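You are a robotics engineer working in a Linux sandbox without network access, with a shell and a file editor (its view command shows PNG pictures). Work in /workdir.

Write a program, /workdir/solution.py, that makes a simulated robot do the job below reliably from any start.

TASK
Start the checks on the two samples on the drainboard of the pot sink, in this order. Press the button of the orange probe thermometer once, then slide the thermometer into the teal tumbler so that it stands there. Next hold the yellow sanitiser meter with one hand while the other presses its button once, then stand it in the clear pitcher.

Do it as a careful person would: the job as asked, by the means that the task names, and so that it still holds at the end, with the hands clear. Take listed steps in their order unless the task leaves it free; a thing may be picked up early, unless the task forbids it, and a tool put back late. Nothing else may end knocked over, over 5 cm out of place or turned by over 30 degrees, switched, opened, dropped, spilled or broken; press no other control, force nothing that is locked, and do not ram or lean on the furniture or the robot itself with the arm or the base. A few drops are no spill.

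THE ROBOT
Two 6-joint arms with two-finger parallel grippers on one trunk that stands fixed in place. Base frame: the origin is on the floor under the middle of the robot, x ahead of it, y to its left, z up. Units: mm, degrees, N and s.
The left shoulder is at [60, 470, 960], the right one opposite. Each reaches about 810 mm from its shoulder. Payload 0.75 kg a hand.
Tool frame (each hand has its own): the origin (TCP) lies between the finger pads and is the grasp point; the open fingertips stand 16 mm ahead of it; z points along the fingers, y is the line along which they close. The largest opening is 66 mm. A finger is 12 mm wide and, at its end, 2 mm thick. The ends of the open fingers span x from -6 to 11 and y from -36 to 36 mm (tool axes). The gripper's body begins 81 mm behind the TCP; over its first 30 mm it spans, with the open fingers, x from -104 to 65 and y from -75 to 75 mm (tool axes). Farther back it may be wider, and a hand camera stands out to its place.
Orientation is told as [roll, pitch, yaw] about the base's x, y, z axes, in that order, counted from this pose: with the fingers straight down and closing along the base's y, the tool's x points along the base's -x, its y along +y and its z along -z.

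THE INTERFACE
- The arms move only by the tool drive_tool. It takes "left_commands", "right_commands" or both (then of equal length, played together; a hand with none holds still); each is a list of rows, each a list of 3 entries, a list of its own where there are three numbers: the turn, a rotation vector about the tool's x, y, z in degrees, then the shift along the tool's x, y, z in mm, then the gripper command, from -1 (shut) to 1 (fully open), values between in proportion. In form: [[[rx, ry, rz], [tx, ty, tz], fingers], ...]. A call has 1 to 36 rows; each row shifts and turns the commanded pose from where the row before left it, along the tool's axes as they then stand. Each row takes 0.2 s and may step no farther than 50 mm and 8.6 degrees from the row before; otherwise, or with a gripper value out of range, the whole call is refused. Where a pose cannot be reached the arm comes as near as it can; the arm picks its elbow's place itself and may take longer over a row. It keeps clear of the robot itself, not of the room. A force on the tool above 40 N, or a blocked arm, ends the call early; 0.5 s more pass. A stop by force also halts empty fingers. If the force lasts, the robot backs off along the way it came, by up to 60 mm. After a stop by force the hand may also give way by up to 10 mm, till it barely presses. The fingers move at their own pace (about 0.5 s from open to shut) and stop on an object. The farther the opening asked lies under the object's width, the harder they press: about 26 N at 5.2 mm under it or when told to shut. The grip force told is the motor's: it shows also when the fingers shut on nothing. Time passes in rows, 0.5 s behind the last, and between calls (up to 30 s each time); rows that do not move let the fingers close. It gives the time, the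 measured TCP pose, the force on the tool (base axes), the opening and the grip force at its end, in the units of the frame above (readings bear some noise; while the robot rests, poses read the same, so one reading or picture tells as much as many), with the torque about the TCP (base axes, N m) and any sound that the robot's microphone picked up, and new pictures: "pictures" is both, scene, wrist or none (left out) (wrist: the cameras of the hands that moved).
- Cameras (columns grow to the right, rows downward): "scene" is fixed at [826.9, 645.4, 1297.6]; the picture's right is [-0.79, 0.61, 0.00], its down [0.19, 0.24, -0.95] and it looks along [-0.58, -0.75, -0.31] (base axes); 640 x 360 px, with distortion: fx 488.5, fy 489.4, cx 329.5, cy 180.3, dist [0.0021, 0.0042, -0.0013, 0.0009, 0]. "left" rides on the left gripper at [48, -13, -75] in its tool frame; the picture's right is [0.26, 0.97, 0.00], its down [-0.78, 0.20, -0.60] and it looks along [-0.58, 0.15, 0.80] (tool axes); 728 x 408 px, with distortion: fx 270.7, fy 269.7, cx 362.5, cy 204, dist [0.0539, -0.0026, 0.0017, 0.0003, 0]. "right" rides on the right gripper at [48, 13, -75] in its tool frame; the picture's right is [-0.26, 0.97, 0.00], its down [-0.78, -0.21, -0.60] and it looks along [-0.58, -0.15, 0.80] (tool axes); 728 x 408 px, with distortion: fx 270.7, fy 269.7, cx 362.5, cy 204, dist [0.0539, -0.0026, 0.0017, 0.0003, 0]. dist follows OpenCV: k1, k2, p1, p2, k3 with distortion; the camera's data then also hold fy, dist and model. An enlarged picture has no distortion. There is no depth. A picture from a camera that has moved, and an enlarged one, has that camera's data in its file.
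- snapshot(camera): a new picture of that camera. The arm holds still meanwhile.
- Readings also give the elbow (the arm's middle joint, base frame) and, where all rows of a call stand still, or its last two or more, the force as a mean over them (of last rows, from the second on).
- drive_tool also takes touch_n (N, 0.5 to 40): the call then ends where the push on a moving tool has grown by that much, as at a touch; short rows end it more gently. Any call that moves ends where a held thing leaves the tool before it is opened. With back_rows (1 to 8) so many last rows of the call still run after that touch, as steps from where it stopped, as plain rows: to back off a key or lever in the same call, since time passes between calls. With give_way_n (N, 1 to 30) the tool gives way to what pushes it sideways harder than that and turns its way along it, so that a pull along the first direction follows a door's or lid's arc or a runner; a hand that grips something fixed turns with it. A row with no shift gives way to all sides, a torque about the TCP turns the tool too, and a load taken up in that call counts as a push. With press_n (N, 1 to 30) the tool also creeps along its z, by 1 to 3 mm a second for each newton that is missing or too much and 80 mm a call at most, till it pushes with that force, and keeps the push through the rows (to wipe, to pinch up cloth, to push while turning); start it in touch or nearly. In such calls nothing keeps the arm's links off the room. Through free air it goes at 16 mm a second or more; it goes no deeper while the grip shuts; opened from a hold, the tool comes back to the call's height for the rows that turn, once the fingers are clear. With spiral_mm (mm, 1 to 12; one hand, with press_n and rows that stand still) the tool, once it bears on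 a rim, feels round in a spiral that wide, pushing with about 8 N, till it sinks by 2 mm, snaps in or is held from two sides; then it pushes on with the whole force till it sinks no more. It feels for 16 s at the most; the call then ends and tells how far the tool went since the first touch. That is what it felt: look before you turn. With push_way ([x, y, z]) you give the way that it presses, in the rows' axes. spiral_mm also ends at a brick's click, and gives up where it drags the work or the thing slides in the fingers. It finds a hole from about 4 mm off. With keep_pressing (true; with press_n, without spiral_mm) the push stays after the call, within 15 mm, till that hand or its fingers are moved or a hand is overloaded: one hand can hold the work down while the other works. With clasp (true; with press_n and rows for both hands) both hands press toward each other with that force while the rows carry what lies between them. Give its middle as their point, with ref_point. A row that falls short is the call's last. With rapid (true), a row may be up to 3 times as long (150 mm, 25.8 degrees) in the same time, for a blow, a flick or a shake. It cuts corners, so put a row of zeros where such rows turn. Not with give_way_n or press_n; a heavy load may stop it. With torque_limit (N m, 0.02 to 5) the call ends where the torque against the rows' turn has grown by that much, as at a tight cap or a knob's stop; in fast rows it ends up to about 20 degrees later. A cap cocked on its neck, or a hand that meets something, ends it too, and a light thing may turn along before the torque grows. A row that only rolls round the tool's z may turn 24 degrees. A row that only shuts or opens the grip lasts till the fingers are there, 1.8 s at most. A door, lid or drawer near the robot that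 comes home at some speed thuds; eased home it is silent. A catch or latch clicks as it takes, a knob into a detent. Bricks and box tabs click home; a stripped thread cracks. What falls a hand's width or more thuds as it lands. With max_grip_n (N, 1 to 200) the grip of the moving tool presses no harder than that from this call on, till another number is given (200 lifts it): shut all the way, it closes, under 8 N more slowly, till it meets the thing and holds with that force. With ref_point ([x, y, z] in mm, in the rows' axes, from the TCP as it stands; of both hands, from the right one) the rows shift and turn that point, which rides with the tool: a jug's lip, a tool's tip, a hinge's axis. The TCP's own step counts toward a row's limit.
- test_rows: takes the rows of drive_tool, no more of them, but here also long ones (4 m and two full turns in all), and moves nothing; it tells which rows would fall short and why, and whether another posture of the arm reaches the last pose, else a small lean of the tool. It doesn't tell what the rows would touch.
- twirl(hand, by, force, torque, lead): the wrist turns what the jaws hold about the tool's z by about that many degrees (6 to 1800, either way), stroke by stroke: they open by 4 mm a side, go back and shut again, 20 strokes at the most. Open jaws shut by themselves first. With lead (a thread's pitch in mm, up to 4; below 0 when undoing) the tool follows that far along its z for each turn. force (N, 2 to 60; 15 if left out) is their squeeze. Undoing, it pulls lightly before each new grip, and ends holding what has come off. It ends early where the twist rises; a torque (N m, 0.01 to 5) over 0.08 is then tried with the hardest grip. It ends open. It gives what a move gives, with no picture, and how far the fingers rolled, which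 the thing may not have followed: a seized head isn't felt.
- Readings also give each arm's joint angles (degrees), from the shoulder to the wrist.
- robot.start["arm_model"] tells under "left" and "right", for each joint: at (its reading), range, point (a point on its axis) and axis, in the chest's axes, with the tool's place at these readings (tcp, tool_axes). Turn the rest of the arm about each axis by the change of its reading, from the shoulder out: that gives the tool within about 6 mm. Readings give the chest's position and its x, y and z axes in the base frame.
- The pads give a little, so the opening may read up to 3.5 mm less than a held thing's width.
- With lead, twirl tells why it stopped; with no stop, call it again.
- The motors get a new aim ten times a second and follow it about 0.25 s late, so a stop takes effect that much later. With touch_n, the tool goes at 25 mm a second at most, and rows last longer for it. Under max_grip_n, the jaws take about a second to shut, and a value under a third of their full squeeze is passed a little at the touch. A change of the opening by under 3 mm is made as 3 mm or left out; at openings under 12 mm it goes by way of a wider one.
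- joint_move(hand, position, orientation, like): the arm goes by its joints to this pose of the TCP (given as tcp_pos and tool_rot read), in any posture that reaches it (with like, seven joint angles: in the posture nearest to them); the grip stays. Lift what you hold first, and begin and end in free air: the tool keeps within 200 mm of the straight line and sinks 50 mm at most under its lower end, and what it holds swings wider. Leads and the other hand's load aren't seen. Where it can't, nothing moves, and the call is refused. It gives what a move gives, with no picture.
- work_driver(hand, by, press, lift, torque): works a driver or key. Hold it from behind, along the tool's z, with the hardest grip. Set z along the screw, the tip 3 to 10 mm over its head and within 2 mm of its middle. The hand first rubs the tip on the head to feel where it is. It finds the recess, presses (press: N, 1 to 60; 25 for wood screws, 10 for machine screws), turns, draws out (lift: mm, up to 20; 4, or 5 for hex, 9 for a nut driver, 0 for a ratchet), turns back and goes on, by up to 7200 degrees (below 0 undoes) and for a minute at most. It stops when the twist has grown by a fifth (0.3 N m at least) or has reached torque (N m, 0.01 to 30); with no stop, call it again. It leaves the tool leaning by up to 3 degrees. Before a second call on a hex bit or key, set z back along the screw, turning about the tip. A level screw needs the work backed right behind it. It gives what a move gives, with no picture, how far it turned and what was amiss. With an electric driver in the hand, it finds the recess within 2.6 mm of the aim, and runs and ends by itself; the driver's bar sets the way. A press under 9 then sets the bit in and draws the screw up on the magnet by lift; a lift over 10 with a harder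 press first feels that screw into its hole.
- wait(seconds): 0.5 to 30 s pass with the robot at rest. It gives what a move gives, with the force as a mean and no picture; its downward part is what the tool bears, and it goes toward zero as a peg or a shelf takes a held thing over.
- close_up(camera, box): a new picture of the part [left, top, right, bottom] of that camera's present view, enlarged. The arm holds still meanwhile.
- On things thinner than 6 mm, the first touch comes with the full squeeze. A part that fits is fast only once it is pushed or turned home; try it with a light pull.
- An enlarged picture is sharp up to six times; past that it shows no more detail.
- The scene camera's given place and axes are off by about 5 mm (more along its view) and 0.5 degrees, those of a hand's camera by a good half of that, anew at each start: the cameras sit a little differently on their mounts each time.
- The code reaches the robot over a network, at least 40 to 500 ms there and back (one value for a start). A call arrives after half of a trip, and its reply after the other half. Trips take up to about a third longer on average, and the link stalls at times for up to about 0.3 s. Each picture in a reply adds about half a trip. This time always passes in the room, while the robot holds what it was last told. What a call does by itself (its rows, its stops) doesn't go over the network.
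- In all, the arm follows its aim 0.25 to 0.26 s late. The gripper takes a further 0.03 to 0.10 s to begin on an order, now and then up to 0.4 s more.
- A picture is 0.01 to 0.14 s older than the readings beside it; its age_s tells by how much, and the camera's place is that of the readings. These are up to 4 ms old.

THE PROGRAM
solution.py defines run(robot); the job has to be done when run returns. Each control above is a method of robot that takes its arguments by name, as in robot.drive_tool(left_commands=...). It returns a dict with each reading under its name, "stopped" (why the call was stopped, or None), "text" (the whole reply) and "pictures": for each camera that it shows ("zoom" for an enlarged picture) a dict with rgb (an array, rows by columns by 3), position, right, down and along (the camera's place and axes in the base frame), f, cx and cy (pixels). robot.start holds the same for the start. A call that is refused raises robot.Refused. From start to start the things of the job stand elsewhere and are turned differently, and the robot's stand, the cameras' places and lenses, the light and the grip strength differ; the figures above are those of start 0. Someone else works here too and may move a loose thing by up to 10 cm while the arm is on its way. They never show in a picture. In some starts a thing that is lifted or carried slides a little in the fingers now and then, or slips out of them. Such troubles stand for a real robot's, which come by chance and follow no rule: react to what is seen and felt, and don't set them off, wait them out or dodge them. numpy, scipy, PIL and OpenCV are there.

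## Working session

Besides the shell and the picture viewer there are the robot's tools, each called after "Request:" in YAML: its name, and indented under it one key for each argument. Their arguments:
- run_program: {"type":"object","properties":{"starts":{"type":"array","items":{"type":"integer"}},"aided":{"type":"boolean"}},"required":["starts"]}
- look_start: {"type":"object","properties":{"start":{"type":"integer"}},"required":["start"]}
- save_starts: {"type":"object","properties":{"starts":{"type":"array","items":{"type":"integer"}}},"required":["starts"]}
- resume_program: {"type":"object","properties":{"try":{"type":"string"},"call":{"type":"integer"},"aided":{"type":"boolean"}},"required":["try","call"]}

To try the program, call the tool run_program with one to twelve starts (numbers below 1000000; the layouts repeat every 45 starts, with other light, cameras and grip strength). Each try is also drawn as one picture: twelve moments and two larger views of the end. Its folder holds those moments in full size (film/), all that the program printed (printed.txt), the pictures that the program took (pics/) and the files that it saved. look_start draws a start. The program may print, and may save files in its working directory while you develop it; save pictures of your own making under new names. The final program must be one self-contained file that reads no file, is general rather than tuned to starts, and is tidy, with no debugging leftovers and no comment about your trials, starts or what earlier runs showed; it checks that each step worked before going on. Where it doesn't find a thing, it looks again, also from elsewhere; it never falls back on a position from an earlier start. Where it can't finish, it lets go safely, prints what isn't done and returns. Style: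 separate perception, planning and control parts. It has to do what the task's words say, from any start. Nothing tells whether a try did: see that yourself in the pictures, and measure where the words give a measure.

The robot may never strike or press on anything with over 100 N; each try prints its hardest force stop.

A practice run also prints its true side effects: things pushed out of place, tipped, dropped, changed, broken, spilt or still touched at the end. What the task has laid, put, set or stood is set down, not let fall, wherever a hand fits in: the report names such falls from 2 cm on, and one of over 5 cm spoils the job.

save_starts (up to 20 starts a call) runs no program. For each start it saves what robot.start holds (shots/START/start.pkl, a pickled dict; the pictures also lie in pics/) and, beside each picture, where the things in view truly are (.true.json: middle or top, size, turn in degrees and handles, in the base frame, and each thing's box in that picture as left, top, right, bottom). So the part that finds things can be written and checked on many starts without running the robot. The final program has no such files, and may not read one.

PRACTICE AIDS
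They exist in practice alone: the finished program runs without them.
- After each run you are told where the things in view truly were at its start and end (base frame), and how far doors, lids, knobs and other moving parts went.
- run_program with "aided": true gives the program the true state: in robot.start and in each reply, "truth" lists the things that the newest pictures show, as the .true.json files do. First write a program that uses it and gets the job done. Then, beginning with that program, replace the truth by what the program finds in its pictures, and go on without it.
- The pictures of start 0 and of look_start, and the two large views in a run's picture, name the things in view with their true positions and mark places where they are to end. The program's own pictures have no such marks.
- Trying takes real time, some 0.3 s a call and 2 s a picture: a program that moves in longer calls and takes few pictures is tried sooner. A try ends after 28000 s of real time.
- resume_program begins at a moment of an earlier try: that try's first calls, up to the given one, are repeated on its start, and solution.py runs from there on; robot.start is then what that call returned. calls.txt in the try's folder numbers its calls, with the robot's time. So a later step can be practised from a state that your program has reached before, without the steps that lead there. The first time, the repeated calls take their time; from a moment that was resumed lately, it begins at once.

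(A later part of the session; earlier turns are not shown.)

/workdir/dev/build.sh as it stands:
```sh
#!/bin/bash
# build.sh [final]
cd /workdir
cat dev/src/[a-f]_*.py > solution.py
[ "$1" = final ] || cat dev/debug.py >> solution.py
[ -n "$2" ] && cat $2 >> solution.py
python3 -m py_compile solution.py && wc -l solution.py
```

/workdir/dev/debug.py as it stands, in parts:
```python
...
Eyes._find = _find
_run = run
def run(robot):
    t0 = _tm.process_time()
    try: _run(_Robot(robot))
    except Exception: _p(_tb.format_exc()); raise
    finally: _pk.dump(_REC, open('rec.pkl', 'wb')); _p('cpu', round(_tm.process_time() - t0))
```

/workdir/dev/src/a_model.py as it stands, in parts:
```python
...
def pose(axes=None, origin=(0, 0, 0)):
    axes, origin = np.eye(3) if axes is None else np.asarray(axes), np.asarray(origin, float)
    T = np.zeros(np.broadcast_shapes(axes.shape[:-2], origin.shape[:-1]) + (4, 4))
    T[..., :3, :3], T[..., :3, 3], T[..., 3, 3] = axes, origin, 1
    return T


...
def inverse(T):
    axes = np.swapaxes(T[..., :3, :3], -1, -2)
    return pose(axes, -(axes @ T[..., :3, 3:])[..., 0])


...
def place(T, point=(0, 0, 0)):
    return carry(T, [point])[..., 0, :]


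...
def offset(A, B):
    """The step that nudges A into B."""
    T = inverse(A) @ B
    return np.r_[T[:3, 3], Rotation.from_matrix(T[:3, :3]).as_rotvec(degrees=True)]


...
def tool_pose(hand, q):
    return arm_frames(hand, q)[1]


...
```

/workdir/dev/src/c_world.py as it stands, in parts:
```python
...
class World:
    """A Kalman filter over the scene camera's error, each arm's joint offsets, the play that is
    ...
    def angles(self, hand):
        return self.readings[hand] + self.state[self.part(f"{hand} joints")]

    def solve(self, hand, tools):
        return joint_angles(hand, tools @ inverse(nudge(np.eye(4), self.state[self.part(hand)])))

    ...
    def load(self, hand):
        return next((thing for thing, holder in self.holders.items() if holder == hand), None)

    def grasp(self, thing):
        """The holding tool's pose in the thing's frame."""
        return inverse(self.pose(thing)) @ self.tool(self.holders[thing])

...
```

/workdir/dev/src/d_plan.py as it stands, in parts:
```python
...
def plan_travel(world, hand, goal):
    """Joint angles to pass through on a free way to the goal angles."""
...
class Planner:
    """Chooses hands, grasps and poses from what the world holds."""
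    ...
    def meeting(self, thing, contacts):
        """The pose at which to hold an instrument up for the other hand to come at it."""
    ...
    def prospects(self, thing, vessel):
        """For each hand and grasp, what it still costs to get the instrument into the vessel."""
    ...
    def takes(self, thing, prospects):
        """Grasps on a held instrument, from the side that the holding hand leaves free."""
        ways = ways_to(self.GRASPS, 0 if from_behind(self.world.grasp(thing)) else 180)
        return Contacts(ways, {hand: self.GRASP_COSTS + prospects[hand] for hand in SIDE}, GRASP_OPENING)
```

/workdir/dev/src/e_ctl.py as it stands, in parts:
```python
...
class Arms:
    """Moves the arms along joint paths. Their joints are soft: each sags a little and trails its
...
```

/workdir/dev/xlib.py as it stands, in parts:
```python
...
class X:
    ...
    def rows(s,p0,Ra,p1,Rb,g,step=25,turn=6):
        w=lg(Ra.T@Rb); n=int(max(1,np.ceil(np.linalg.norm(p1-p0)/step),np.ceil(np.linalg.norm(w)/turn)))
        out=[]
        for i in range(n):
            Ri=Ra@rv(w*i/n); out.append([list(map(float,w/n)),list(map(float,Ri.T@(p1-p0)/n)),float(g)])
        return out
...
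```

```bash
cd /workdir && f(){ sed -n "$2p" runs/$1/dev.txt | grep -v "see scene\|park\|travel\|locate" | cut -c1-170; echo; }; f 010_start2 70,90; f 010_start2 104,160; f 010_start6 62,82; cat runs/010_start3/printed.txt | head -5; ls runs/010_start3/film runs/010_start3/pics | head -40
```

```text
[35 53]   drive r 36 [ 606.1 -209.7 1002.7] q [ 26  37  48  -3  72 -21] F 5 w 53.7   
[36 61]   drive r 36 [ 595.1 -210.5  988.5] q [  26   38   49   -1   74 -156] F 12 w 53.7   
[37 62]   drive r 2 [ 594.7 -210.2  987.9] q [  26   38   50   -1   74 -159] F 3 w 53.7   
[38 62]   see right thermometer True  (q0.95 d[0 0 0 1 0 0] ok) err [ 1.5  7.  -0. ] [1.2 6.6 0. ]
[39 63]   drive r 1 [ 596.1 -207.5  990.4] q [  27   38   49   -1   74 -158] F 13 w 53.7   
[39 63]   settled 7.5 [-2.  -0.6  7.1  0.  -0.5  0.2]
[40 65]   drive r 6 [ 597.9 -206.3  938.2] q [  27   38   58   -2   64 -158] F 9 w 53.7   
[41 66]   drive r 1 [ 597.7 -208.1  940. ] q [  26   38   57   -1   65 -159] F 8 w 53.7   
[41 66]   settled 3.8 [-2.   1.4  2.8 -0.1 -0.7  0. ]
[42 66]   see right thermometer True  (q0.95 d[ 0 -1  1  0  0  0] ok) err [ 1.5  6.8 -0. ] [1.2 6.4 0. ]
[43 67]   drive r 1 [ 598.1 -208.1  938.7] q [  26   38   58   -1   64 -159] F 26 w 53.7   
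[44 68]   drive r 1 [ 598.5 -209.1  937. ] q [  26   38   58   -2   64 -158] F 30 w 53.7   
[45 69]   drive r 1 [ 596.8 -208.1  940.5] q [  26   38   58   -1   64 -159] F 10 w 53.7   
[46 69]   drive r 1 [ 598.8 -208.4  944.2] q [  26   38   58   -2   64 -159] F 7 w 53.7   
[46 69]   settled 1.2 [ 0.2  1.2 -0.1 -0.   0.   0.1]
[47 71]   drive r 4 [ 610.5 -203.2  910.8] q [  26   42   56   -2   61 -158] F 29 w 53.9   
[47 71]   settled 1.6 [ 0.1  1.4  0.7 -0.2  0.1  0.5]
[48 72]   drive r 2 [ 612.4 -202.7  910.3] q [  26   43   56   -2   61 -158] F 14 w 38.8   
[49 75]   drive r 10 [ 595.5 -208.3  948.9] q [  26   38   56   -1   67 -159] F 4 w 0.0  stopped in row 7 (right hand): the held thing left the tool; the commanded pose i
[49 75] TROUBLE the right arm stopped: stopped in row 7 (right hand): the held thing left the tool; the commanded pose is now the measured one

[55 88] stand thermometer tumbler
[55 88] pick_up thermometer
[55 88]   choose right 2.3 tip[10.   0.  -4.4] b-20 s0 w-0 A
[56 90]   drive r 2 [ 284.2 -357.  1210.5] q [ 15 -27  90  15  98 -38] F 11 w 54.1   
[57 98]   drive r 36 [ 572.2 -207.1 1014.7] q [  30   35   50   -9   79 -150] F 27 w 54.1   
[58 99]   drive r 4 [ 580.8 -198.2  998.4] q [  31   38   47  -10   78 -155] F 31 w 54.1   
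[59 99]   see right thermometer True  (q0.92 d[ 2 -1  0 -2  0 -1] ok) err [ 0.1  7.6 -0. ] [0.7 6.3 0. ]
[59 99]   settled 3.0 [-1.7 -2.2 -0.5  0.6 -0.  -0.5]
[60 101]   drive r 6 [ 585.8 -197.6  944.8] q [  31   39   56  -11   69 -153] F 9 w 54.1   
[60 101]   settled 3.1 [ 0.3 -2.7 -1.1  0.2  0.4 -0.2]
[61 101]   see right thermometer True  (q0.94 d[ 0 -1  1 -1  0  0] ok) err [0.5 7.4 0. ] [1.1 6.2 0. ]
[62 102]   drive r 1 [ 585.7 -202.   943.4] q [  30   39   56  -11   69 -153] F 29 w 54.1   
[62 102]   settled 1.8 [-1.   0.9  1.1 -0.2 -0.2  0.1]
[63 104]   drive r 4 [ 600.3 -200.   912.9] q [  30   43   54  -11   66 -153] F 6 w 54.1   
[64 105]   drive r 1 [ 598.1 -200.3  908.8] q [  30   43   55  -11   66 -153] F 25 w 54.1   
[65 106]   drive r 1 [ 595.9 -199.2  908.3] q [  30   43   55  -11   66 -153] F 16 w 54.1   
[66 106]   drive r 1 [ 597.1 -199.2  910.1] q [  30   43   55  -11   66 -153] F 9 w 54.1   
[66 106]   settled 1.9 [-0.9 -1.1  1.2  0.1 -0.2 -0. ]
[67 108]   drive r 2 [ 598.8 -200.   912.1] q [  30   43   55  -11   66 -153] F 3 w 37.2   
[68 111]   drive r 10 [ 581.9 -198.7  985.4] q [  31   38   48  -10   78 -155] F 8 w 0.0  stopped in row 9 (right hand): the held thing left the tool; the commanded pose 
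[68 111] TROUBLE the right arm stopped: stopped in row 9 (right hand): the held thing left the tool; the commanded pose is now the measured one
[68 111] recover
[69 112]   drive l 2 [ 282.8  355.3 1214. ] q [ 14 -28  90  16  97 -36] F 3 w 54.1   
[70 113]   drive l 2 [ 282.7  355.2 1214. ] q [ 14 -28  90  16  97 -36] F 3 w 66.0   
[71 121]   drive r 36 [ 301.2 -353.6 1206.7] q [ 15 -24  88  14  97 -43] F 16 w 0.0   
[72 122]   drive r 4 [ 284.4 -358.2 1210.4] q [ 14 -27  90  16  98 -38] F 16 w 0.0   
[73 124]   drive r 2 [ 283.3 -358.4 1210.1] q [ 14 -27  90  16  98 -38] F 12 w 65.6   
[74 124] stand thermometer tumbler
[74 124] pick_up thermometer
[74 124]   choose right 2.4 tip[10.   0.  -4.4] b-20 s0 w-0 A
[75 127]   drive r 2 [ 283.2 -358.7 1209.6] q [ 14 -27  90  16  98 -38] F 13 w 53.6   
[76 134]   drive r 36 [ 553.4 -213.7 1027.3] q [  29   28   58   -5   76 -155] F 22 w 53.6   
[77 136]   drive r 7 [ 568.1 -197.6  998.7] q [  31   33   55   -7   74 -165] F 28 w 53.6   
[78 136]   see right thermometer True  (q0.91 d[ 1  0  0 -1  0 -1] ok) err [-0.2  8.6 -0. ] [0.6 6.8 0. ]
[78 136]   settled 3.6 [-1.6 -3.  -0.8  0.4  0.3 -0.9]
[79 138]   drive r 6 [ 574.9 -201.3  941.2] q [  30   35   63   -8   64 -164] F 8 w 53.6   
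[80 139]   drive r 1 [ 572.4 -200.8  940. ] q [  30   35   63   -8   65 -163] F 24 w 53.6   
[81 140]   drive r 1 [ 573.1 -199.8  942.6] q [  30   35   62   -8   65 -164] F 12 w 53.6   
[81 140]   settled 1.1 [-0.3  0.6  0.8 -0.2 -0.2 -0.5]
[82 140]   see right thermometer True  (q0.94 d[ 0 -1  0 -1  0  0] ok) err [0.1 8.1 0. ] [0.9 6.6 0. ]
[82 140]   settled 1.3 [-0.8 -0.6  0.9 -0.2 -0.1 -0.7]
[83 142]   drive r 4 [ 586.7 -198.2  913.6] q [  30   39   61   -8   62 -163] F 26 w 53.6   
[84 143]   drive r 1 [ 587.4 -197.9  912.4] q [  30   39   61   -8   61 -163] F 15 w 53.6   
[84 143]   settled 2.1 [ 1.8 -0.3 -0.6  0.2  0.5  0.4]

[29 39] pick_up thermometer
[29 39]   choose left 0.1 tip[-8.   0.  -5.5] b10 s0 w0 A
[30 42]   drive l 2 [ 475.5  221.5 1048.1] q [33 14 76 -5 75 14] F 9 w 54.0   
[31 45]   drive l 13 [ 501.8  190.3 1004.8] q [ 31  27  62   4  81 -34] F 15 w 54.0   
[32 45]   see left thermometer True  (q0.92 d[ 2  0 -1  1  0  0] ok) err [ 1.1 -1.5 -0. ] [ 1.1 -1.4 -0. ]
[32 45]   settled 1.6 [-0.9  0.5 -1.1 -0.1 -0.1  0.1]
[33 47]   drive l 6 [501.9 190.6 944.3] q [ 31  29  71   4  72 -35] F 7 w 54.0   
[34 48]   drive l 1 [501.5 187.7 945.2] q [ 31  29  71   4  72 -34] F 6 w 54.0   
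[35 49]   drive l 1 [501.9 187.8 946. ] q [ 31  29  71   4  72 -34] F 9 w 54.0   
[35 49]   settled 3.7 [-0.2 -0.4  3.7  0.2  0.3 -0.1]
[36 49]   see left thermometer True  (q0.92 d[ 0  1 -1  0  0  0] ok) err [ 0.1 -0.9 -0. ] [ 0.1 -0.8 -0. ]
[36 49]   settled 2.9 [-1.   0.7  2.7  0.3  0.5 -0.2]
[37 51]   drive l 4 [501.2 185.1 910.2] q [ 32  31  74   4  66 -35] F 11 w 53.6   
[38 52]   drive l 1 [501.6 181.3 912.5] q [ 32  31  74   4  66 -34] F 8 w 54.0   
[39 52]   drive l 1 [503.3 182.6 914.9] q [ 32  31  74   4  66 -34] F 11 w 54.0   
[39 52]   settled 2.2 [-1.4  0.2 -1.6  0.  -0.1 -0.1]
[40 54]   drive l 2 [504.5 183.4 915.5] q [ 31  31  74   4  66 -35] F 3 w 37.2   
[41 57]   drive l 10 [503.2 192.9 983.3] q [ 31  28  65   3  79 -34] F 4 w 0.0  stopped in row 9 (left hand): the held thing left the tool; the commanded pose is now the 
[41 57] TROUBLE the left arm stopped: stopped in row 9 (left hand): the held thing left the tool; the commanded pose is now the measured one

the left arm stopped: stopped in row 2 (left hand): the force on the tool passed its limit at 40 N (the readings are from after the stop); the commanded pose is now the measured one
the thermometer's button did not click
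the left hand does not see the thermometer
the left arm stopped: stopped in row 2 (left hand): the force on the tool passed its limit at 40 N (the readings are from after the stop); the commanded pose is now the measured one
the thermometer's button did not click
runs/010_start3/film:
00_0s.png
01_86s.png
02_195s.png
03_340s.png
04_389s.png
05_434s.png
06_469s.png
07_494s.png
08_522s.png
09_555s.png
10_583s.png
11_606s.png

runs/010_start3/pics:
000_left.json
000_left.png
000_right.json
000_right.png
000_scene.json
000_scene.png
003_scene.json
003_scene.png
008_scene.json
008_scene.png
009_zoom.json
009_zoom.png
010_zoom.json
010_zoom.png
011_zoom.json
011_zoom.png
012_zoom.json
012_zoom.png
013_left.json
013_left.png
014_right.json
014_right.png
015_scene.json
015_scene.png
019_left.json
```

```bash
cd /workdir && cat > dev/rec.py <<'EOF'
"""helpers: load the current sources as module S, and recorded worlds"""
import glob, pickle, types, sys, numpy as np
np.set_printoptions(precision=1, suppress=True, linewidth=200)
S = types.ModuleType('S'); sys.modules['S'] = S
exec(compile(''.join(open(f).read() for f in sorted(glob.glob('/workdir/dev/src/[a-f]_*.py'))), 'S', 'exec'), S.__dict__)
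BY = {t.name: t for t in S.THINGS}
def recs(run): return pickle.load(open(f'/workdir/runs/{run}/rec.pkl', 'rb'))
def world(r):
    d = pickle.loads(r['world']); w = S.World.__new__(S.World)
    d['anchors'] = {BY[k]: v for k, v in d['anchors'].items()}; d['holders'] = {BY[k]: v for k, v in d['holders'].items()}
    d['standing'] = {BY[k] for k in d['standing']}
    w.__dict__.update(d); return w
EOF
cat > dev/t20.py <<'EOF'
from rec import *
R = recs('010_start3'); r = [r for r in R if r['n']==149][0]; w = world(r)
P = S.Planner(w); pr = P.prospects(S.METER, S.PITCHER); takes = P.takes(S.METER, pr)
M = P.meeting(S.METER, takes); goal = w.solve('left', M @ w.grasp(S.METER)); path = S.plan_travel(w, 'left', goal)
q = w.angles('left'); print(q, path)
for g in path:
    for s in np.linspace(0,1,8):
        T = S.tool_pose('left', q+(g-q)*s); I = T @ S.inverse(w.grasp(S.METER))
        print(S.place(T), 'body', S.place(I), 'tip', S.place(I,(-183,0,0)), 'z', T[:3,2].round(1))
    q = g
print({t.name: S.place(w.pose(t)) for t in w.anchors})
EOF
cd dev && python3 t20.py; cd ..; grep -n "" runs/010_start3/calls.txt | sed -n 148,153p
```

```text
[52.2 24.6 70.1 -3.3 66.2 10.6] [[ 45.9  28.1  66.   74.5  72.  -51.6]
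 [ 39.8  42.6  77.5 114.1  72.1 -65.1]]
[401.9  46.9 994.1] body [419.7  28.3 979.8] tip [284.7 151.8 983.5] z [ 0.2 -0.2 -0.9]
[380.7  30.1 993.6] body [394.4   8.5 979.1] tip [275.3 147.2 986.8] z [ 0.1 -0.3 -0.9]
[ 360.8   12.5 1000. ] body [370.5 -11.9 986.9] tip [268.7 140.2 989.8] z [-0.  -0.4 -0.9]
[ 343.3   -4.9 1013.1] body [ 349.1  -31.8 1002.7] tip [264.4 130.1 992.6] z [-0.2 -0.5 -0.8]
[ 329.   -21.2 1032.5] body [ 331.6  -49.8 1026. ] tip [262.  116.7 995.6] z [-0.3 -0.6 -0.7]
[ 318.8  -35.4 1057.4] body [ 318.8  -64.8 1055.9] tip [261.1  99.6 999.8] z [-0.4 -0.7 -0.6]
[ 313.2  -46.5 1086.9] body [ 311.3  -75.6 1090.9] tip [ 261.7   79.  1006.4] z [-0.4 -0.8 -0.4]
[ 312.5  -53.6 1119.9] body [ 309.7  -81.2 1129.6] tip [ 264.3   55.4 1016.7] z [-0.5 -0.8 -0.3]
[ 312.5  -53.6 1119.9] body [ 309.7  -81.2 1129.6] tip [ 264.3   55.4 1016.7] z [-0.5 -0.8 -0.3]
[ 321.1  -56.3 1107.9] body [ 319.6  -83.5 1118.9] tip [ 262.2   47.9 1005.2] z [-0.5 -0.9 -0.2]
[ 331.5  -57.9 1095.9] body [ 331.7  -84.8 1108. ] tip [261.3  40.6 994.7] z [-0.5 -0.9 -0.1]
[ 343.8  -58.5 1083.7] body [ 345.9  -84.8 1096.7] tip [262.   33.5 985.1] z [-0.4 -0.9 -0.1]
[ 357.8  -57.9 1070.8] body [ 362.2  -83.5 1084.6] tip [264.4  26.6 975.9] z [-0.4 -0.9  0. ]
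[ 373.4  -55.9 1057.2] body [ 380.2  -80.7 1071.5] tip [268.7  20.  967. ] z [-0.3 -0.9  0.1]
[ 390.4  -52.3 1042.4] body [ 399.7  -76.1 1056.9] tip [274.8  13.9 958. ] z [-0.3 -1.   0.1]
[ 408.5  -47.  1026.3] body [ 420.4  -69.6 1040.8] tip [282.9   8.5 948.8] z [-0.2 -1.   0.2]
{'tumbler': array([476. , 250.1, 893. ]), 'meter': array([419.7,  29.2, 979.3]), 'pitcher': array([ 610.6, -140.5,  893. ]), 'thermometer': array([ 498.2,  266.2, 1063.1])}
148:148 256.1 s drive_tool
149:149 256.2 s snapshot
150:150 263.3 s drive_tool
151:151 264.6 s drive_tool
152:152 270.3 s drive_tool
153:153 271.8 s drive_tool
```

```bash
cd /workdir && cat > dev/x1.py <<'EOF'

def run(robot):
    np.set_printoptions(precision=1, suppress=True, linewidth=200)
    rd = lambda o: np.delete(np.array(o['left_joint angles']), 2)
    q = rd(robot.start); aim = q - Arms.SAG
    goal = np.array([45.9, 28.1, 66., 74.5, 72., -51.6]) - np.array([52.2, 24.6, 70.1, -3.3, 66.2, 10.6]) + aim
    A = np.linspace(aim, goal, 33)
    for k in range(0, 32, 4):
        P = tool_pose('left', A[k:k + 5]); rows = []
        for a, b in zip(P, P[1:]):
            s = offset(a, b).tolist(); rows.append([s[3:], s[:3], -1])
        o = robot.drive_tool(left_commands=rows, pictures='both')
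        T = {t['name']: t for t in o.get('truth') or []}
        tool = tool_pose('left', rd(o)); I = inverse(tool)
        print(k + 4, np.array(o['left_tcp_pos']), o['left_gripper_width'], o['left_gripper_force'], o.get('heard'), o['stopped'], [place(I, T[n]['centre']) for n in ('sanitiser meter', 'sanitiser meter on key') if n in T], [T[n]['centre'] for n in ('sanitiser meter',) if n in T])
        if o['stopped']: break
EOF
dev/build.sh final dev/x1.py
```

```text
1607 solution.py
```

Request:
resume_program:
  try: "010_start3"
  call: 148
  aided: true

```text
start 3: the program ran to its end; ended at 268 s after 7 calls; force stops 3, the hardest at 40 N; side effects: sani meter on the floor; sani meter was dropped, not set down; picture: runs/011_start3/film.png
truly, at the start (base frame, mm): probe thermometer on key middle [660.0, 226.0, 922.0], slid to -0.0 (shut 0.0, open 4.0); probe thermometer middle [624.0, 141.0, 904.0], turned -23.0 degrees; teal cup top [478.0, 251.0, 897.0], turned -83.0 degrees; sanitiser meter middle [392.0, 63.0, 904.0], turned -132.0 degrees; sanitiser meter on key middle [464.0, -1.0, 922.0], slid to -0.0 (shut 0.0, open 4.0); tumbler middle [478.0, 251.0, 956.0], turned -83.0 degrees; pitcher middle [636.0, -120.0, 977.0], turned 34.0 degrees
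truly, at the end (base frame, mm): probe thermometer middle [462.0, 255.0, 1009.0], turned -110.0 degrees; teal cup top [475.0, 251.0, 897.0], turned -77.0 degrees; pitcher sink top [609.0, -138.0, 897.0], turned 34.0 degrees; pitcher middle [636.0, -120.0, 977.0], turned 34.0 degrees; tumbler middle [475.0, 251.0, 956.0], turned -77.0 degrees
truly, parts that move: probe thermometer on key slides from 0 (shut) to 4 (open) mm: -0 at the start, -0 to 3.3 on the way, -0 at the end; sanitiser meter on key slides from 0 (shut) to 4 (open) mm: -0 at the start, -0 to -0 on the way, -0 at the end
4 [383.4  28.5 998.7] 37.2 33.1 None None [array([40.6,  1.4, -0.6]), array([-55.8,   5.2,  16.8])] [[359.0, 58.0, 985.0]]
8 [ 364.9   13.7 1010.2] 37.2 33.1 None None [array([41.3,  1.3, -1.7]), array([-55.2,   4.3,  16.6])] [[342.0, 45.0, 997.0]]
12 [ 348.5   -1.4 1025.8] 37.2 32.8 None None [array([40.6,  0.9, -1.9]), array([-55.3,   4.2,  16.1])] [[328.0, 30.0, 1011.0]]
16 [ 333.3  -14.2 1041.3] 37.2 32.9 None None [array([40.7, -0.3, -1.8]), array([-55.9,   3.5,  14.7])] [[314.0, 17.0, 1024.0]]
20 [ 322.2  -26.4 1063.9] 37.2 33.0 None None [array([40.1, -0.8, -2.7]), array([-55.9,   3.1,  14.1])] [[305.0, 4.0, 1044.0]]
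24 [ 313.   -37.1 1087.1] 37.6 1.1 None None [array([40.6, -0.7, -3.7]), array([-56.5,   2.6,  14.7])] [[297.0, -8.0, 1064.0]]
28 [ 312.4  -37.7 1089.3] 0.0 24.9 thud, thud stopped in row 1 (left hand): the held thing left the tool; the commanded pose is now the measured one [array([510.2, 715.9, 665.9]), array([561.9, 633.7, 654.2])] [[469.0, -209.0, 11.0]]
```

```bash
cd /workdir && python3 - <<'EOF'
s = open('dev/debug.py').read()
s = s.replace("_run = run\n", """_DRV = []; _drv = Arms._drive
def _drive(s, hand, aims, *a, **k):
    w = s.world; e = dict(hand=hand, aim0=s.aims[hand].copy(), q0=w.readings[hand].copy(), aims=np.array(aims), load=bool(w.load(hand)), ok=False); _DRV.append(e)
    try: r = _drv(s, hand, aims, *a, **k); e['ok'] = True; return r
    finally: e['q1'] = w.readings[hand].copy(); e['n'] = _ST['n']
Arms._drive = _drive
_run = run
""").replace("finally: _pk.dump(_REC, open('rec.pkl', 'wb'));", "finally: _pk.dump(_REC, open('rec.pkl', 'wb')); _pk.dump(_DRV, open('drv.pkl', 'wb'));")
open('dev/debug.py','w').write(s)
EOF
dev/build.sh; df -h /workdir | tail -1; du -sh runs
```

```text
1668 solution.py
/dev/vda        252G  2.1G   80G   3% /
630M	runs
```

Request:
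run_program:
  starts: [7,8,9,10,11,12,13,14,15,16,17,18]
  aided: true

```text
start 7: the program ran to its end; ended at 286 s after 145 calls; force stops 0; side effects: none; picture: runs/012_start7/film.png
truly, at the start (base frame, mm): probe thermometer on key middle [556.0, 125.0, 922.0], slid to -0.0 (shut 0.0, open 4.0); probe thermometer middle [565.0, 33.0, 904.0], turned 6.0 degrees; teal cup top [367.0, 190.0, 897.0], turned 123.0 degrees; sanitiser meter middle [456.0, -23.0, 904.0], turned -17.0 degrees; sanitiser meter on key middle [484.0, 70.0, 922.0], slid to -0.0 (shut 0.0, open 4.0); tumbler middle [367.0, 190.0, 956.0], turned 123.0 degrees; pitcher middle [412.0, -221.0, 977.0], turned 0.0 degrees
truly, at the end (base frame, mm): probe thermometer middle [378.0, 186.0, 1010.0], turned -103.0 degrees; teal cup top [366.0, 191.0, 897.0], turned 123.0 degrees; sanitiser meter middle [391.0, -220.0, 1004.0], turned 91.0 degrees; sanitiser meter on key middle [455.0, -220.0, 1079.0], slid to -0.0 (shut 0.0, open 4.0); pitcher middle [412.0, -221.0, 977.0], turned 0.0 degrees; tumbler middle [366.0, 191.0, 956.0], turned 123.0 degrees
truly, parts that move: probe thermometer on key slides from 0 (shut) to 4 (open) mm: -0 at the start, -0 to 3.4 on the way, -0 at the end; sanitiser meter on key slides from 0 (shut) to 4 (open) mm: -0 at the start, -0 to 2.9 on the way, -0 at the end
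the left arm stopped: stopped in row 9 (left hand): the held thing left the tool; the commanded pose is now the measured one

start 8: the program ran to its end; ended at 305 s after 149 calls; force stops 0; side effects: none; picture: runs/012_start8/film.png
truly, at the start (base frame, mm): probe thermometer on key middle [498.0, 38.0, 922.0], slid to -0.0 (shut 0.0, open 4.0); probe thermometer middle [529.0, 125.0, 904.0], turned 160.0 degrees; teal cup top [412.0, 333.0, 897.0], turned 175.0 degrees; sanitiser meter middle [412.0, 85.0, 904.0], turned -167.0 degrees; sanitiser meter on key middle [434.0, -9.0, 922.0], slid to -0.0 (shut 0.0, open 4.0); pitcher middle [412.0, -115.0, 977.0], turned 0.0 degrees; tumbler middle [412.0, 333.0, 956.0], turned 175.0 degrees
truly, at the end (base frame, mm): probe thermometer on key middle [364.0, 302.0, 1093.0], slid to -0.0 (shut 0.0, open 4.0); probe thermometer middle [403.0, 323.0, 1010.0], turned -51.0 degrees; teal cup top [412.0, 333.0, 897.0], turned 175.0 degrees; sanitiser meter middle [390.0, -110.0, 1004.0], turned 120.0 degrees; sanitiser meter on key middle [445.0, -77.0, 1079.0], slid to -0.0 (shut 0.0, open 4.0); tumbler middle [412.0, 333.0, 956.0], turned 175.0 degrees; pitcher middle [412.0, -115.0, 977.0], turned 0.0 degrees
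truly, parts that move: probe thermometer on key slides from 0 (shut) to 4 (open) mm: -0 at the start, -0 to 4 on the way, -0 at the end; sanitiser meter on key slides from 0 (shut) to 4 (open) mm: -0 at the start, -0 to 3 on the way, -0 at the end
the left arm stopped: stopped in row 7 (left hand): the held thing left the tool; the commanded pose is now the measured one

start 9: the program ran to its end; ended at 274 s after 153 calls; force stops 0; side effects: none; picture: runs/012_start9/film.png
truly, at the start (base frame, mm): probe thermometer on key middle [593.0, -119.0, 922.0], slid to -0.0 (shut 0.0, open 4.0); probe thermometer middle [509.0, -79.0, 904.0], turned -115.0 degrees; teal cup top [446.0, 103.0, 897.0], turned 37.0 degrees; sanitiser meter middle [338.0, -58.0, 904.0], turned 180.0 degrees; sanitiser meter on key middle [338.0, -155.0, 922.0], slid to -0.0 (shut 0.0, open 4.0); pitcher sink top [347.0, -304.0, 897.0], turned -21.0 degrees; pitcher middle [377.0, -315.0, 977.0], turned -21.0 degrees; tumbler middle [446.0, 103.0, 956.0], turned 37.0 degrees
truly, at the end (base frame, mm): probe thermometer on key middle [469.0, 112.0, 1102.0], slid to -0.0 (shut 0.0, open 4.0); probe thermometer middle [458.0, 108.0, 1009.0], turned -60.0 degrees; teal cup top [446.0, 103.0, 897.0], turned 37.0 degrees; sanitiser meter middle [349.0, -292.0, 1004.0], turned 180.0 degrees; sanitiser meter on key middle [350.0, -228.0, 1079.0], slid to -0.0 (shut 0.0, open 4.0); pitcher middle [377.0, -315.0, 977.0], turned -21.0 degrees; tumbler middle [446.0, 103.0, 956.0], turned 37.0 degrees
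truly, parts that move: probe thermometer on key slides from 0 (shut) to 4 (open) mm: -0 at the start, -0 to 3 on the way, -0 at the end; sanitiser meter on key slides from 0 (shut) to 4 (open) mm: -0 at the start, -0 to 2.5 on the way, -0 at the end
the right arm stopped: stopped in row 10 (right hand): the held thing left the tool; the commanded pose is now the measured one

start 10: the program ran to its end; ended at 289 s after 144 calls; force stops 0; side effects: none; picture: runs/012_start10/film.png
truly, at the start (base frame, mm): probe thermometer on key middle [572.0, 123.0, 922.0], slid to -0.0 (shut 0.0, open 4.0); probe thermometer middle [555.0, 32.0, 904.0], turned -11.0 degrees; sanitiser meter middle [433.0, 41.0, 904.0], turned 180.0 degrees; sanitiser meter on key middle [433.0, -55.0, 922.0], slid to -0.0 (shut 0.0, open 4.0); pitcher middle [538.0, -228.0, 977.0], turned -8.0 degrees; tumbler middle [471.0, 233.0, 956.0], turned 118.0 degrees; glass rinser star middle [480.0, 1110.0, 909.0], slid to -0.0 (shut 0.0, open 8.0)
truly, at the end (base frame, mm): probe thermometer on key middle [507.0, 247.0, 1103.0], slid to -0.0 (shut 0.0, open 4.0); probe thermometer middle [497.0, 251.0, 1009.0], turned -86.0 degrees; teal cup top [484.0, 251.0, 897.0], turned 109.0 degrees; sanitiser meter middle [512.0, -214.0, 1004.0], turned 147.0 degrees; sanitiser meter on key middle [546.0, -160.0, 1079.0], slid to -0.0 (shut 0.0, open 4.0); tumbler middle [484.0, 251.0, 956.0], turned 109.0 degrees; pitcher middle [538.0, -228.0, 977.0], turned -8.0 degrees
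truly, parts that move: probe thermometer on key slides from 0 (shut) to 4 (open) mm: -0 at the start, -0 to 3.4 on the way, -0 at the end; sanitiser meter on key slides from 0 (shut) to 4 (open) mm: -0 at the start, -0 to 2.5 on the way, -0 at the end; glass rinser star slides from 0 (shut) to 8 (open) mm: -0 at the start, -0 to -0 on the way, -0 at the end

start 11: the program ran to its end; ended at 274 s after 147 calls; force stops 0; side effects: none; picture: runs/012_start11/film.png
truly, at the start (base frame, mm): probe thermometer on key middle [510.0, 103.0, 922.0], slid to -0.0 (shut 0.0, open 4.0); probe thermometer middle [559.0, 24.0, 904.0], turned 32.0 degrees; teal cup top [366.0, 226.0, 897.0], turned 86.0 degrees; sanitiser meter middle [412.0, 3.0, 904.0], turned 12.0 degrees; sanitiser meter on key middle [391.0, 97.0, 922.0], slid to -0.0 (shut 0.0, open 4.0); tumbler middle [366.0, 226.0, 956.0], turned 86.0 degrees; pitcher middle [412.0, -225.0, 977.0], turned 0.0 degrees
truly, at the end (base frame, mm): probe thermometer on key middle [390.0, 226.0, 1103.0], slid to -0.0 (shut 0.0, open 4.0); probe thermometer middle [379.0, 225.0, 1009.0], turned -93.0 degrees; teal cup top [366.0, 226.0, 897.0], turned 86.0 degrees; sanitiser meter middle [391.0, -225.0, 1004.0], turned 91.0 degrees; sanitiser meter on key middle [455.0, -224.0, 1079.0], slid to -0.0 (shut 0.0, open 4.0); pitcher middle [412.0, -225.0, 977.0], turned 0.0 degrees; tumbler middle [366.0, 226.0, 956.0], turned 86.0 degrees
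truly, parts that move: probe thermometer on key slides from 0 (shut) to 4 (open) mm: -0 at the start, -0 to 4 on the way, -0 at the end; sanitiser meter on key slides from 0 (shut) to 4 (open) mm: -0 at the start, -0 to 3.7 on the way, -0 at the end
the left arm stopped: stopped in row 9 (left hand): the held thing left the tool; the commanded pose is now the measured one

start 12: the program ran to its end; ended at 258 s after 128 calls; force stops 0; side effects: none; picture: runs/012_start12/film.png
truly, at the start (base frame, mm): probe thermometer on key middle [567.0, 58.0, 922.0], slid to -0.0 (shut 0.0, open 4.0); probe thermometer middle [510.0, 131.0, 904.0], turned -142.0 degrees; teal cup top [338.0, 231.0, 897.0], turned -29.0 degrees; sanitiser meter middle [363.0, 21.0, 904.0], turned -3.0 degrees; sanitiser meter on key middle [368.0, 118.0, 922.0], slid to -0.0 (shut 0.0, open 4.0); tumbler middle [338.0, 231.0, 956.0], turned -29.0 degrees; pitcher middle [365.0, -180.0, 977.0], turned 0.0 degrees; round tub middle [753.0, 130.0, 947.0], turned -90.0 degrees
truly, at the end (base frame, mm): probe thermometer on key middle [362.0, 235.0, 1102.0], slid to -0.0 (shut 0.0, open 4.0); probe thermometer middle [351.0, 232.0, 1009.0], turned -77.0 degrees; teal cup top [338.0, 231.0, 897.0], turned -28.0 degrees; sanitiser meter middle [335.0, -168.0, 1004.0], turned 160.0 degrees; sanitiser meter on key middle [357.0, -108.0, 1079.0], slid to -0.0 (shut 0.0, open 4.0); tumbler middle [338.0, 231.0, 956.0], turned -28.0 degrees; pitcher middle [365.0, -180.0, 977.0], turned 0.0 degrees
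truly, parts that move: probe thermometer on key slides from 0 (shut) to 4 (open) mm: -0 at the start, -0 to 4 on the way, -0 at the end; sanitiser meter on key slides from 0 (shut) to 4 (open) mm: -0 at the start, -0 to 3.3 on the way, -0 at the end

start 13: the program ran to its end; ended at 443 s after 211 calls; force stops 0; side effects: none; picture: runs/012_start13/film.png
truly, at the start (base frame, mm): probe thermometer on key middle [577.0, -82.0, 922.0], slid to -0.0 (shut 0.0, open 4.0); probe thermometer middle [529.0, -3.0, 904.0], turned -149.0 degrees; teal cup top [429.0, 228.0, 897.0], turned 20.0 degrees; sanitiser meter middle [402.0, 8.0, 904.0], turned 178.0 degrees; sanitiser meter on key middle [399.0, -88.0, 922.0], slid to -0.0 (shut 0.0, open 4.0); pitcher middle [399.0, -207.0, 977.0], turned 180.0 degrees; tumbler middle [429.0, 228.0, 956.0], turned 20.0 degrees
truly, at the end (base frame, mm): probe thermometer middle [445.0, 255.0, 1009.0], turned -59.0 degrees; teal cup top [435.0, 246.0, 897.0], turned 24.0 degrees; sanitiser meter middle [439.0, -207.0, 1004.0], turned 93.0 degrees; sanitiser meter on key middle [503.0, -204.0, 1079.0], slid to -0.0 (shut 0.0, open 4.0); pitcher middle [396.0, -209.0, 977.0], turned -179.0 degrees; tumbler middle [435.0, 246.0, 956.0], turned 24.0 degrees
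truly, parts that move: probe thermometer on key slides from 0 (shut) to 4 (open) mm: -0 at the start, -0 to 3.9 on the way, -0 at the end; sanitiser meter on key slides from 0 (shut) to 4 (open) mm: -0 at the start, -0 to 3.4 on the way, -0 at the end
the left hand's grip on the meter is bad

start 14: the program ran to its end; ended at 293 s after 143 calls; force stops 0; side effects: none; picture: runs/012_start14/film.png
truly, at the start (base frame, mm): probe thermometer on key middle [568.0, -53.0, 922.0], slid to -0.0 (shut 0.0, open 4.0); probe thermometer middle [596.0, -141.0, 904.0], turned 18.0 degrees; teal cup top [472.0, 140.0, 897.0], turned -117.0 degrees; sanitiser meter middle [337.0, -17.0, 904.0], turned -16.0 degrees; sanitiser meter on key middle [364.0, 76.0, 922.0], slid to -0.0 (shut 0.0, open 4.0); pitcher sink top [391.0, -307.0, 897.0], turned 148.0 degrees; tumbler middle [472.0, 140.0, 956.0], turned -117.0 degrees; pitcher middle [364.0, -290.0, 977.0], turned 148.0 degrees
truly, at the end (base frame, mm): probe thermometer on key middle [476.0, 80.0, 1092.0], slid to -0.0 (shut 0.0, open 4.0); probe thermometer middle [472.0, 125.0, 1009.0], turned 9.0 degrees; teal cup top [471.0, 138.0, 897.0], turned -114.0 degrees; sanitiser meter middle [398.0, -298.0, 1004.0], turned 148.0 degrees; sanitiser meter on key middle [430.0, -243.0, 1079.0], slid to -0.0 (shut 0.0, open 4.0); pitcher sink top [391.0, -307.0, 897.0], turned 148.0 degrees; pitcher middle [364.0, -290.0, 977.0], turned 148.0 degrees; tumbler middle [471.0, 138.0, 956.0], turned -114.0 degrees
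truly, parts that move: probe thermometer on key slides from 0 (shut) to 4 (open) mm: -0 at the start, -0 to 3.7 on the way, -0 at the end; sanitiser meter on key slides from 0 (shut) to 4 (open) mm: -0 at the start, -0 to 3.9 on the way, -0 at the end

start 15: the program ran to its end; ended at 307 s after 162 calls; force stops 0; side effects: none; picture: runs/012_start15/film.png
truly, at the start (base frame, mm): probe thermometer on key middle [575.0, 200.0, 922.0], slid to -0.0 (shut 0.0, open 4.0); probe thermometer middle [566.0, 108.0, 904.0], turned -5.0 degrees; teal cup top [308.0, 120.0, 897.0], turned 88.0 degrees; sanitiser meter middle [380.0, 74.0, 904.0], turned 180.0 degrees; sanitiser meter on key middle [380.0, -23.0, 922.0], slid to -0.0 (shut 0.0, open 4.0); pitcher middle [412.0, -148.0, 977.0], turned 0.0 degrees; tumbler middle [308.0, 120.0, 956.0], turned 88.0 degrees
truly, at the end (base frame, mm): probe thermometer middle [321.0, 116.0, 1009.0], turned -99.0 degrees; teal cup top [308.0, 120.0, 897.0], turned 88.0 degrees; sanitiser meter middle [382.0, -136.0, 1004.0], turned 167.0 degrees; sanitiser meter on key middle [398.0, -74.0, 1079.0], slid to -0.0 (shut 0.0, open 4.0); pitcher middle [412.0, -148.0, 977.0], turned 0.0 degrees; tumbler middle [308.0, 120.0, 956.0], turned 88.0 degrees
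truly, parts that move: probe thermometer on key slides from 0 (shut) to 4 (open) mm: -0 at the start, -0 to 2.7 on the way, -0 at the end; sanitiser meter on key slides from 0 (shut) to 4 (open) mm: -0 at the start, -0 to 2.5 on the way, -0 at the end
the left hand does not hold the meter
the left hand does not see the meter

start 16: the program ran to its end; ended at 248 s after 129 calls; force stops 0; side effects: none; picture: runs/012_start16/film.png
truly, at the start (base frame, mm): probe thermometer on key middle [461.0, 166.0, 922.0], slid to -0.0 (shut 0.0, open 4.0); probe thermometer middle [482.0, 76.0, 904.0], turned 13.0 degrees; teal cup top [457.0, 277.0, 897.0], turned -164.0 degrees; sanitiser meter middle [361.0, 118.0, 904.0], turned 179.0 degrees; sanitiser meter on key middle [360.0, 22.0, 922.0], slid to -0.0 (shut 0.0, open 4.0); pitcher middle [407.0, -188.0, 977.0], turned 169.0 degrees; tumbler middle [457.0, 277.0, 956.0], turned -164.0 degrees
truly, at the end (base frame, mm): probe thermometer on key middle [481.0, 276.0, 1103.0], slid to -0.0 (shut 0.0, open 4.0); probe thermometer middle [470.0, 276.0, 1009.0], turned -88.0 degrees; teal cup top [458.0, 277.0, 897.0], turned -165.0 degrees; sanitiser meter middle [450.0, -194.0, 1004.0], turned 90.0 degrees; sanitiser meter on key middle [514.0, -193.0, 1079.0], slid to -0.0 (shut 0.0, open 4.0); tumbler middle [458.0, 277.0, 956.0], turned -165.0 degrees; pitcher middle [407.0, -188.0, 977.0], turned 169.0 degrees
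truly, parts that move: probe thermometer on key slides from 0 (shut) to 4 (open) mm: -0 at the start, -0 to 4 on the way, -0 at the end; sanitiser meter on key slides from 0 (shut) to 4 (open) mm: -0 at the start, -0 to 3.1 on the way, -0 at the end

start 17: the program ran to its end; ended at 419 s after 196 calls; force stops 11, the hardest at 51 N; side effects: none; picture: runs/012_start17/film.png
truly, at the start (base frame, mm): probe thermometer on key middle [462.0, 302.0, 922.0], slid to -0.0 (shut 0.0, open 4.0); probe thermometer middle [460.0, 210.0, 904.0], turned -2.0 degrees; teal cup top [370.0, 276.0, 897.0], turned -90.0 degrees; sanitiser meter middle [380.0, 118.0, 904.0], turned 180.0 degrees; sanitiser meter on key middle [380.0, 21.0, 922.0], slid to -0.0 (shut 0.0, open 4.0); tumbler middle [370.0, 276.0, 956.0], turned -90.0 degrees; pitcher middle [357.0, -153.0, 977.0], turned 67.0 degrees
truly, at the end (base frame, mm): probe thermometer on key middle [461.0, 302.0, 922.0], slid to -0.0 (shut 0.0, open 4.0); probe thermometer middle [459.0, 210.0, 904.0], turned -1.0 degrees; teal cup top [370.0, 276.0, 897.0], turned -90.0 degrees; sanitiser meter middle [380.0, 118.0, 904.0], turned 180.0 degrees; tumbler middle [370.0, 276.0, 956.0], turned -90.0 degrees; pitcher middle [357.0, -153.0, 977.0], turned 67.0 degrees; round tub middle [800.0, 206.0, 947.0], turned -90.0 degrees
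truly, parts that move: probe thermometer on key slides from 0 (shut) to 4 (open) mm: -0 at the start, -0 to 3 on the way, -0 at the end; sanitiser meter on key slides from 0 (shut) to 4 (open) mm: -0 at the start, -0 to -0 on the way, -0 at the end
the left hand does not see the thermometer
the left arm stopped: stopped in row 4 (left hand): the force on the tool passed its limit at 48 N (the readings are from after the stop); the commanded pose is now the measured one
the left arm stopped: stopped in row 4 (left hand): the force on the tool passed its limit at 47 N (the readings are from after the stop); the commanded pose is now the measured one
the left arm stopped: stopped in row 4 (left hand): the force on the tool passed its limit at 50 N (the readings are from after the stop); the commanded pose is now the measured one
the left arm stopped: stopped in row 4 (left hand): the force on the tool passed its limit at 47 N (the readings are from after the stop); the commanded pose is now the measured one
the left arm stopped: stopped in row 1 (left hand): the force on the tool passed its limit at 40 N (the readings are from after the stop); the commanded pose is now the measured one
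the left arm stopped: stopped in row 4 (left hand): the force on the tool passed its limit at 48 N (the readings are from after the stop); the commanded pose is now the measured one
the left arm stopped: stopped in row 4 (left hand): the force on the tool passed its limit at 50 N (the readings are from after the stop); the commanded pose is now the measured one
the left arm stopped: stopped in row 4 (left hand): the force on the tool passed its limit at 50 N (the readings are from after the stop); the commanded pose is now the measured one
the left arm stopped: stopped in row 4 (left hand): the force on the tool passed its limit at 47 N (the readings are from after the stop); the commanded pose is now the measured one
the left arm stopped: stopped in row 4 (left hand): the force on the tool passed its limit at 50 N (the readings are from after the stop); the commanded pose is now the measured one
the left arm stopped: stopped in row 4 (left hand): the force on the tool passed its limit at 51 N (the readings are from after the stop); the commanded pose is now the measured one
not done thermometer

start 18: the program ran to its end; ended at 147 s after 106 calls; force stops 0; side effects: none; picture: runs/012_start18/film.png
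truly, at the start (base frame, mm): probe thermometer on key middle [697.0, 239.0, 922.0], slid to -0.0 (shut 0.0, open 4.0); probe thermometer middle [633.0, 172.0, 904.0], turned -44.0 degrees; teal cup top [356.0, 272.0, 897.0], turned -171.0 degrees; sanitiser meter middle [460.0, 192.0, 904.0], turned 180.0 degrees; sanitiser meter on key middle [460.0, 95.0, 922.0], slid to -0.0 (shut 0.0, open 4.0); pitcher middle [394.0, -52.0, 977.0], turned -85.0 degrees; tumbler middle [356.0, 272.0, 956.0], turned -171.0 degrees
truly, at the end (base frame, mm): probe thermometer on key middle [706.0, 228.0, 922.0], slid to -0.0 (shut 0.0, open 4.0); probe thermometer middle [646.0, 157.0, 904.0], turned -40.0 degrees; teal cup top [356.0, 272.0, 897.0], turned -171.0 degrees; sanitiser meter middle [460.0, 192.0, 904.0], turned 180.0 degrees; sanitiser meter on key middle [460.0, 95.0, 922.0], slid to -0.0 (shut 0.0, open 4.0); tumbler middle [356.0, 272.0, 956.0], turned -171.0 degrees; pitcher middle [394.0, -52.0, 977.0], turned -85.0 degrees
truly, parts that move: probe thermometer on key slides from 0 (shut) to 4 (open) mm: -0 at the start, -0 to 4 on the way, -0 at the end; sanitiser meter on key slides from 0 (shut) to 4 (open) mm: -0 at the start, -0 to -0 on the way, -0 at the end
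the left arm stopped: stopped in row 2 (left hand): the held thing left the tool; the commanded pose is now the measured one
no hand gets at the thermometer
no hand gets at the thermometer
no hand gets at the thermometer
no hand gets at the thermometer
no hand gets at the thermometer
no hand gets at the thermometer
no hand gets at the thermometer
no hand gets at the thermometer
no hand gets at the thermometer
no hand gets at the thermometer
no hand gets at the thermometer
not done thermometer
```

```bash
cd /workdir && cat > dev/log.sh <<'EOF'
#!/bin/bash
# log.sh RUN FROMCALL TOCALL
awk -v a=$2 -v b=$3 '{n=substr($1,2)+0} n>=a && n<=b' /workdir/runs/$1/dev.txt | grep -v "see scene\|\] park\|\] travel\|\] locate" | cut -c1-${4:-170}
EOF
chmod +x dev/log.sh; dev/log.sh 012_start17 13 58
```

```text
[13 14] press thermometer tumbler
[13 14]   choose left 0.2 tip[32.7  1.9 23.7] b15 s10 w-53 A
[13 14]   choose left 0.2 tip[32.7  1.9 23.7] b15 s10 w-53 A
[14 22]   drive l 2 [ 288.8  352.4 1214.7] q [ 15 -27  89  16  97 -35] F 4 w 0.0   
[15 27]   drive l 25 [ 471.1  323.8 1035.7] q [  14   16   74   12   92 -128] F 19 w 0.0   
[16 27]   see left thermometer True  (q0.84 d[-8  4 -5 -1  0  0] ok) err [ 3.4 -8.1 -0. ] [ 4.3 -8.6 -0.1]
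[17 29]   drive l 2 [ 465.4  313.4 1028.1] q [  16   16   75   12   91 -127] F 22 w 0.0   
[18 30]   drive l 1 [ 461.2  313.7 1036.4] q [  16   15   76   12   91 -127] F 20 w 0.0   
[18 30]   settled 1.6 [-1.5 -0.6 -0.2  0.3  0.2  0.1]
[19 32]   drive l 6 [459.9 311.  978.5] q [  16   16   85   12   81 -130] F 9 w 0.0   
[19 32]   settled 3.5 [-0.6 -0.5  3.3  0.3 -0.3  0.2]
[20 32]   see left thermometer True  (q0.82 d[-3  1  0  1  1  0] ok) err [ 2.8 -9.3 -0.1] [ 3.9 -9.8  0. ]
[21 33]   drive l 4 [456.5 299.7 945.1] q [  18   18   89   13   75 -130] F 9 w 0.0   
[22 34]   drive l 1 [459.1 300.2 947.2] q [  17   18   89   13   75 -129] F 8 w 0.0   
[23 35]   drive l 1 [457.4 300.6 945.3] q [  18   18   89   12   75 -130] F 19 w 0.0   
[24 36]   drive l 1 [455.8 298.8 947.3] q [  18   18   89   13   75 -130] F 17 w 0.0   
[24 36]   settled 2.4 [-1.6  0.7  1.6  0.1 -0.   0.3]
[25 37]   drive l 1 [456.7 300.1 942.1] q [  18   18   90   13   74 -130] F 7 w 0.0   
[26 38]   drive l 1 [456.7 301.1 937.3] q [  17   18   90   13   74 -130] F 7 w 0.0 click  
[27 39]   drive l 2 [455.1 301.5 946. ] q [  18   18   89   12   76 -129] F 9 w 0.0   
[27 39]   pushed True
[28 42]   drive l 10 [ 463.5  314.3 1036.8] q [  16   15   75   12   92 -127] F 9 w 0.0   
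[28 42] stand thermometer tumbler
[28 42] pick_up thermometer
[28 42]   choose left 2.4 tip[28.   0.  -3.5] b30 s0 w0 A
[29 44]   drive l 2 [ 464.   315.  1040.2] q [  16   15   75   12   91 -126] F 10 w 54.1   
[30 48]   drive l 17 [459.4 320.4 987. ] q [  8  12  92  27  75 -87] F 18 w 54.1   
[31 48]   see left thermometer True  (q0.65 d[ 0  1  1  0 -1  0] ok) err [ 4.2 -9.4 -0.1] [ 5.3 -9.9 -0. ]
[31 48]   settled 3.9 [ 2.9 -0.   2.7 -0.  -0.  -0.3]
[32 51]   drive l 6 [455.8 310.7 933.9] q [ 10  16  98  29  67 -92] F 7 w 54.1   
[33 52]   drive l 1 [457.1 316.6 932.3] q [  9  16  98  29  67 -92] F 7 w 54.1   
[34 52]   drive l 1 [456.6 312.6 935.8] q [ 10  15  98  29  68 -91] F 7 w 54.1   
[34 52]   settled 2.8 [ 0.3 -1.4  2.3  0.4  0.1 -0.4]
[35 52]   see left thermometer False  err [ 4.2 -9.4 -0.1] [ 5.3 -9.9 -0. ]
[35 52] TROUBLE the left hand does not see the thermometer
[35 52] recover
[36 55]   drive l 6 [461.2 321.4 989.8] q [  8  12  92  27  76 -87] F 10 w 54.1   
[37 57]   drive r 2 [ 285.7 -354.2 1212.8] q [ 14 -28  90  17  97 -36] F 8 w 54.1   
[38 61]   drive l 17 [ 287.9  360.7 1207.6] q [ 17 -26  89  12  98 -31] F 8 w 54.1   
[39 62]   drive l 2 [ 286.8  361.  1208.9] q [ 17 -27  89  12  98 -31] F 3 w 66.0   
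[40 64]   drive r 2 [ 285.6 -354.4 1212.5] q [ 14 -28  90  17  97 -36] F 3 w 66.0   
[41 64] stand thermometer tumbler
[41 64] pick_up thermometer
[41 64]   choose left 3.5 tip[44.   0.  -4.4] b20 s0 w0 B
[42 68]   drive l 2 [ 286.5  361.2 1210.1] q [ 17 -27  89  12  98 -31] F 7 w 54.1   
[43 76]   drive l 36 [ 456.5  334.5 1011.5] q [11 10 89 17 79 90] F 7 w 54.1   
[44 77]   drive l 6 [463.1 334.8 992.1] q [11 12 89 17 78 99] F 5 w 54.1   
[45 77]   see left thermometer True  (q0.93 d[ 1 -1  3  0  1  0] ok) err [ 4.3 -9.  -0.1] [ 5.3 -9.5 -0. ]
[45 77]   settled 2.3 [ 0.2 -1.8  1.4  0.2 -0.1 -0.2]
[46 80]   drive l 6 [458.3 329.3 936.3] q [12 15 96 18 69 96] F 7 w 54.1   
[47 81]   drive l 1 [457.7 329.7 936.2] q [12 15 96 18 69 96] F 9 w 54.1   
[48 82]   drive l 1 [461.1 333.1 940.1] q [11 15 95 18 70 96] F 7 w 54.1   
[48 82]   settled 1.8 [-1.1 -0.7 -1.1 -0.1 -0.3  0.1]
[49 82]   see left thermometer True  (q0.93 d[ 0  0  1 -1  0  0] ok) err [ 4.  -8.9 -0.1] [ 5.  -9.4 -0. ]
[49 82]   settled 1.6 [-0.9 -1.2 -0.8 -0.4 -0.4  0. ]
[50 84]   drive l 4 [461.6 325.  930.7] q [12 15 97 19 66 95] F 4 w 54.5  stopped in row 4 (left hand): the force on the tool passed its limit at 48 N (the readings are f
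[50 84] TROUBLE the left arm stopped: stopped in row 4 (left hand): the force on the tool passed its limit at 48 N (the readings are from after the stop); the commanded p
[50 84] recover
[51 86]   drive l 7 [462.  338.3 990.9] q [10 12 89 17 78 99] F 10 w 54.1   
[52 87]   drive r 2 [ 285.7 -354.2 1212.1] q [ 14 -28  90  17  97 -36] F 3 w 54.1   
[53 95]   drive l 36 [ 303.8  356.9 1197.4] q [ 16 -24  89  12  97 -22] F 5 w 54.1   
[54 97]   drive l 6 [ 287.6  360.9 1208.4] q [ 16 -27  89  12  98 -32] F 5 w 54.1   
[55 98]   drive l 2 [ 287.2  360.8 1208.4] q [ 16 -27  89  12  98 -32] F 6 w 66.0   
[56 99]   drive r 2 [ 285.7 -354.1 1211.9] q [ 14 -28  90  17  96 -36] F 5 w 66.0   
[57 99] stand thermometer tumbler
[57 99] pick_up thermometer
[57 99]   choose left 3.5 tip[44.   0.  -4.4] b20 s0 w0 B
[58 103]   drive l 2 [ 286.7  361.2 1208.9] q [ 16 -27  89  12  98 -32] F 7 w 54.1   
```

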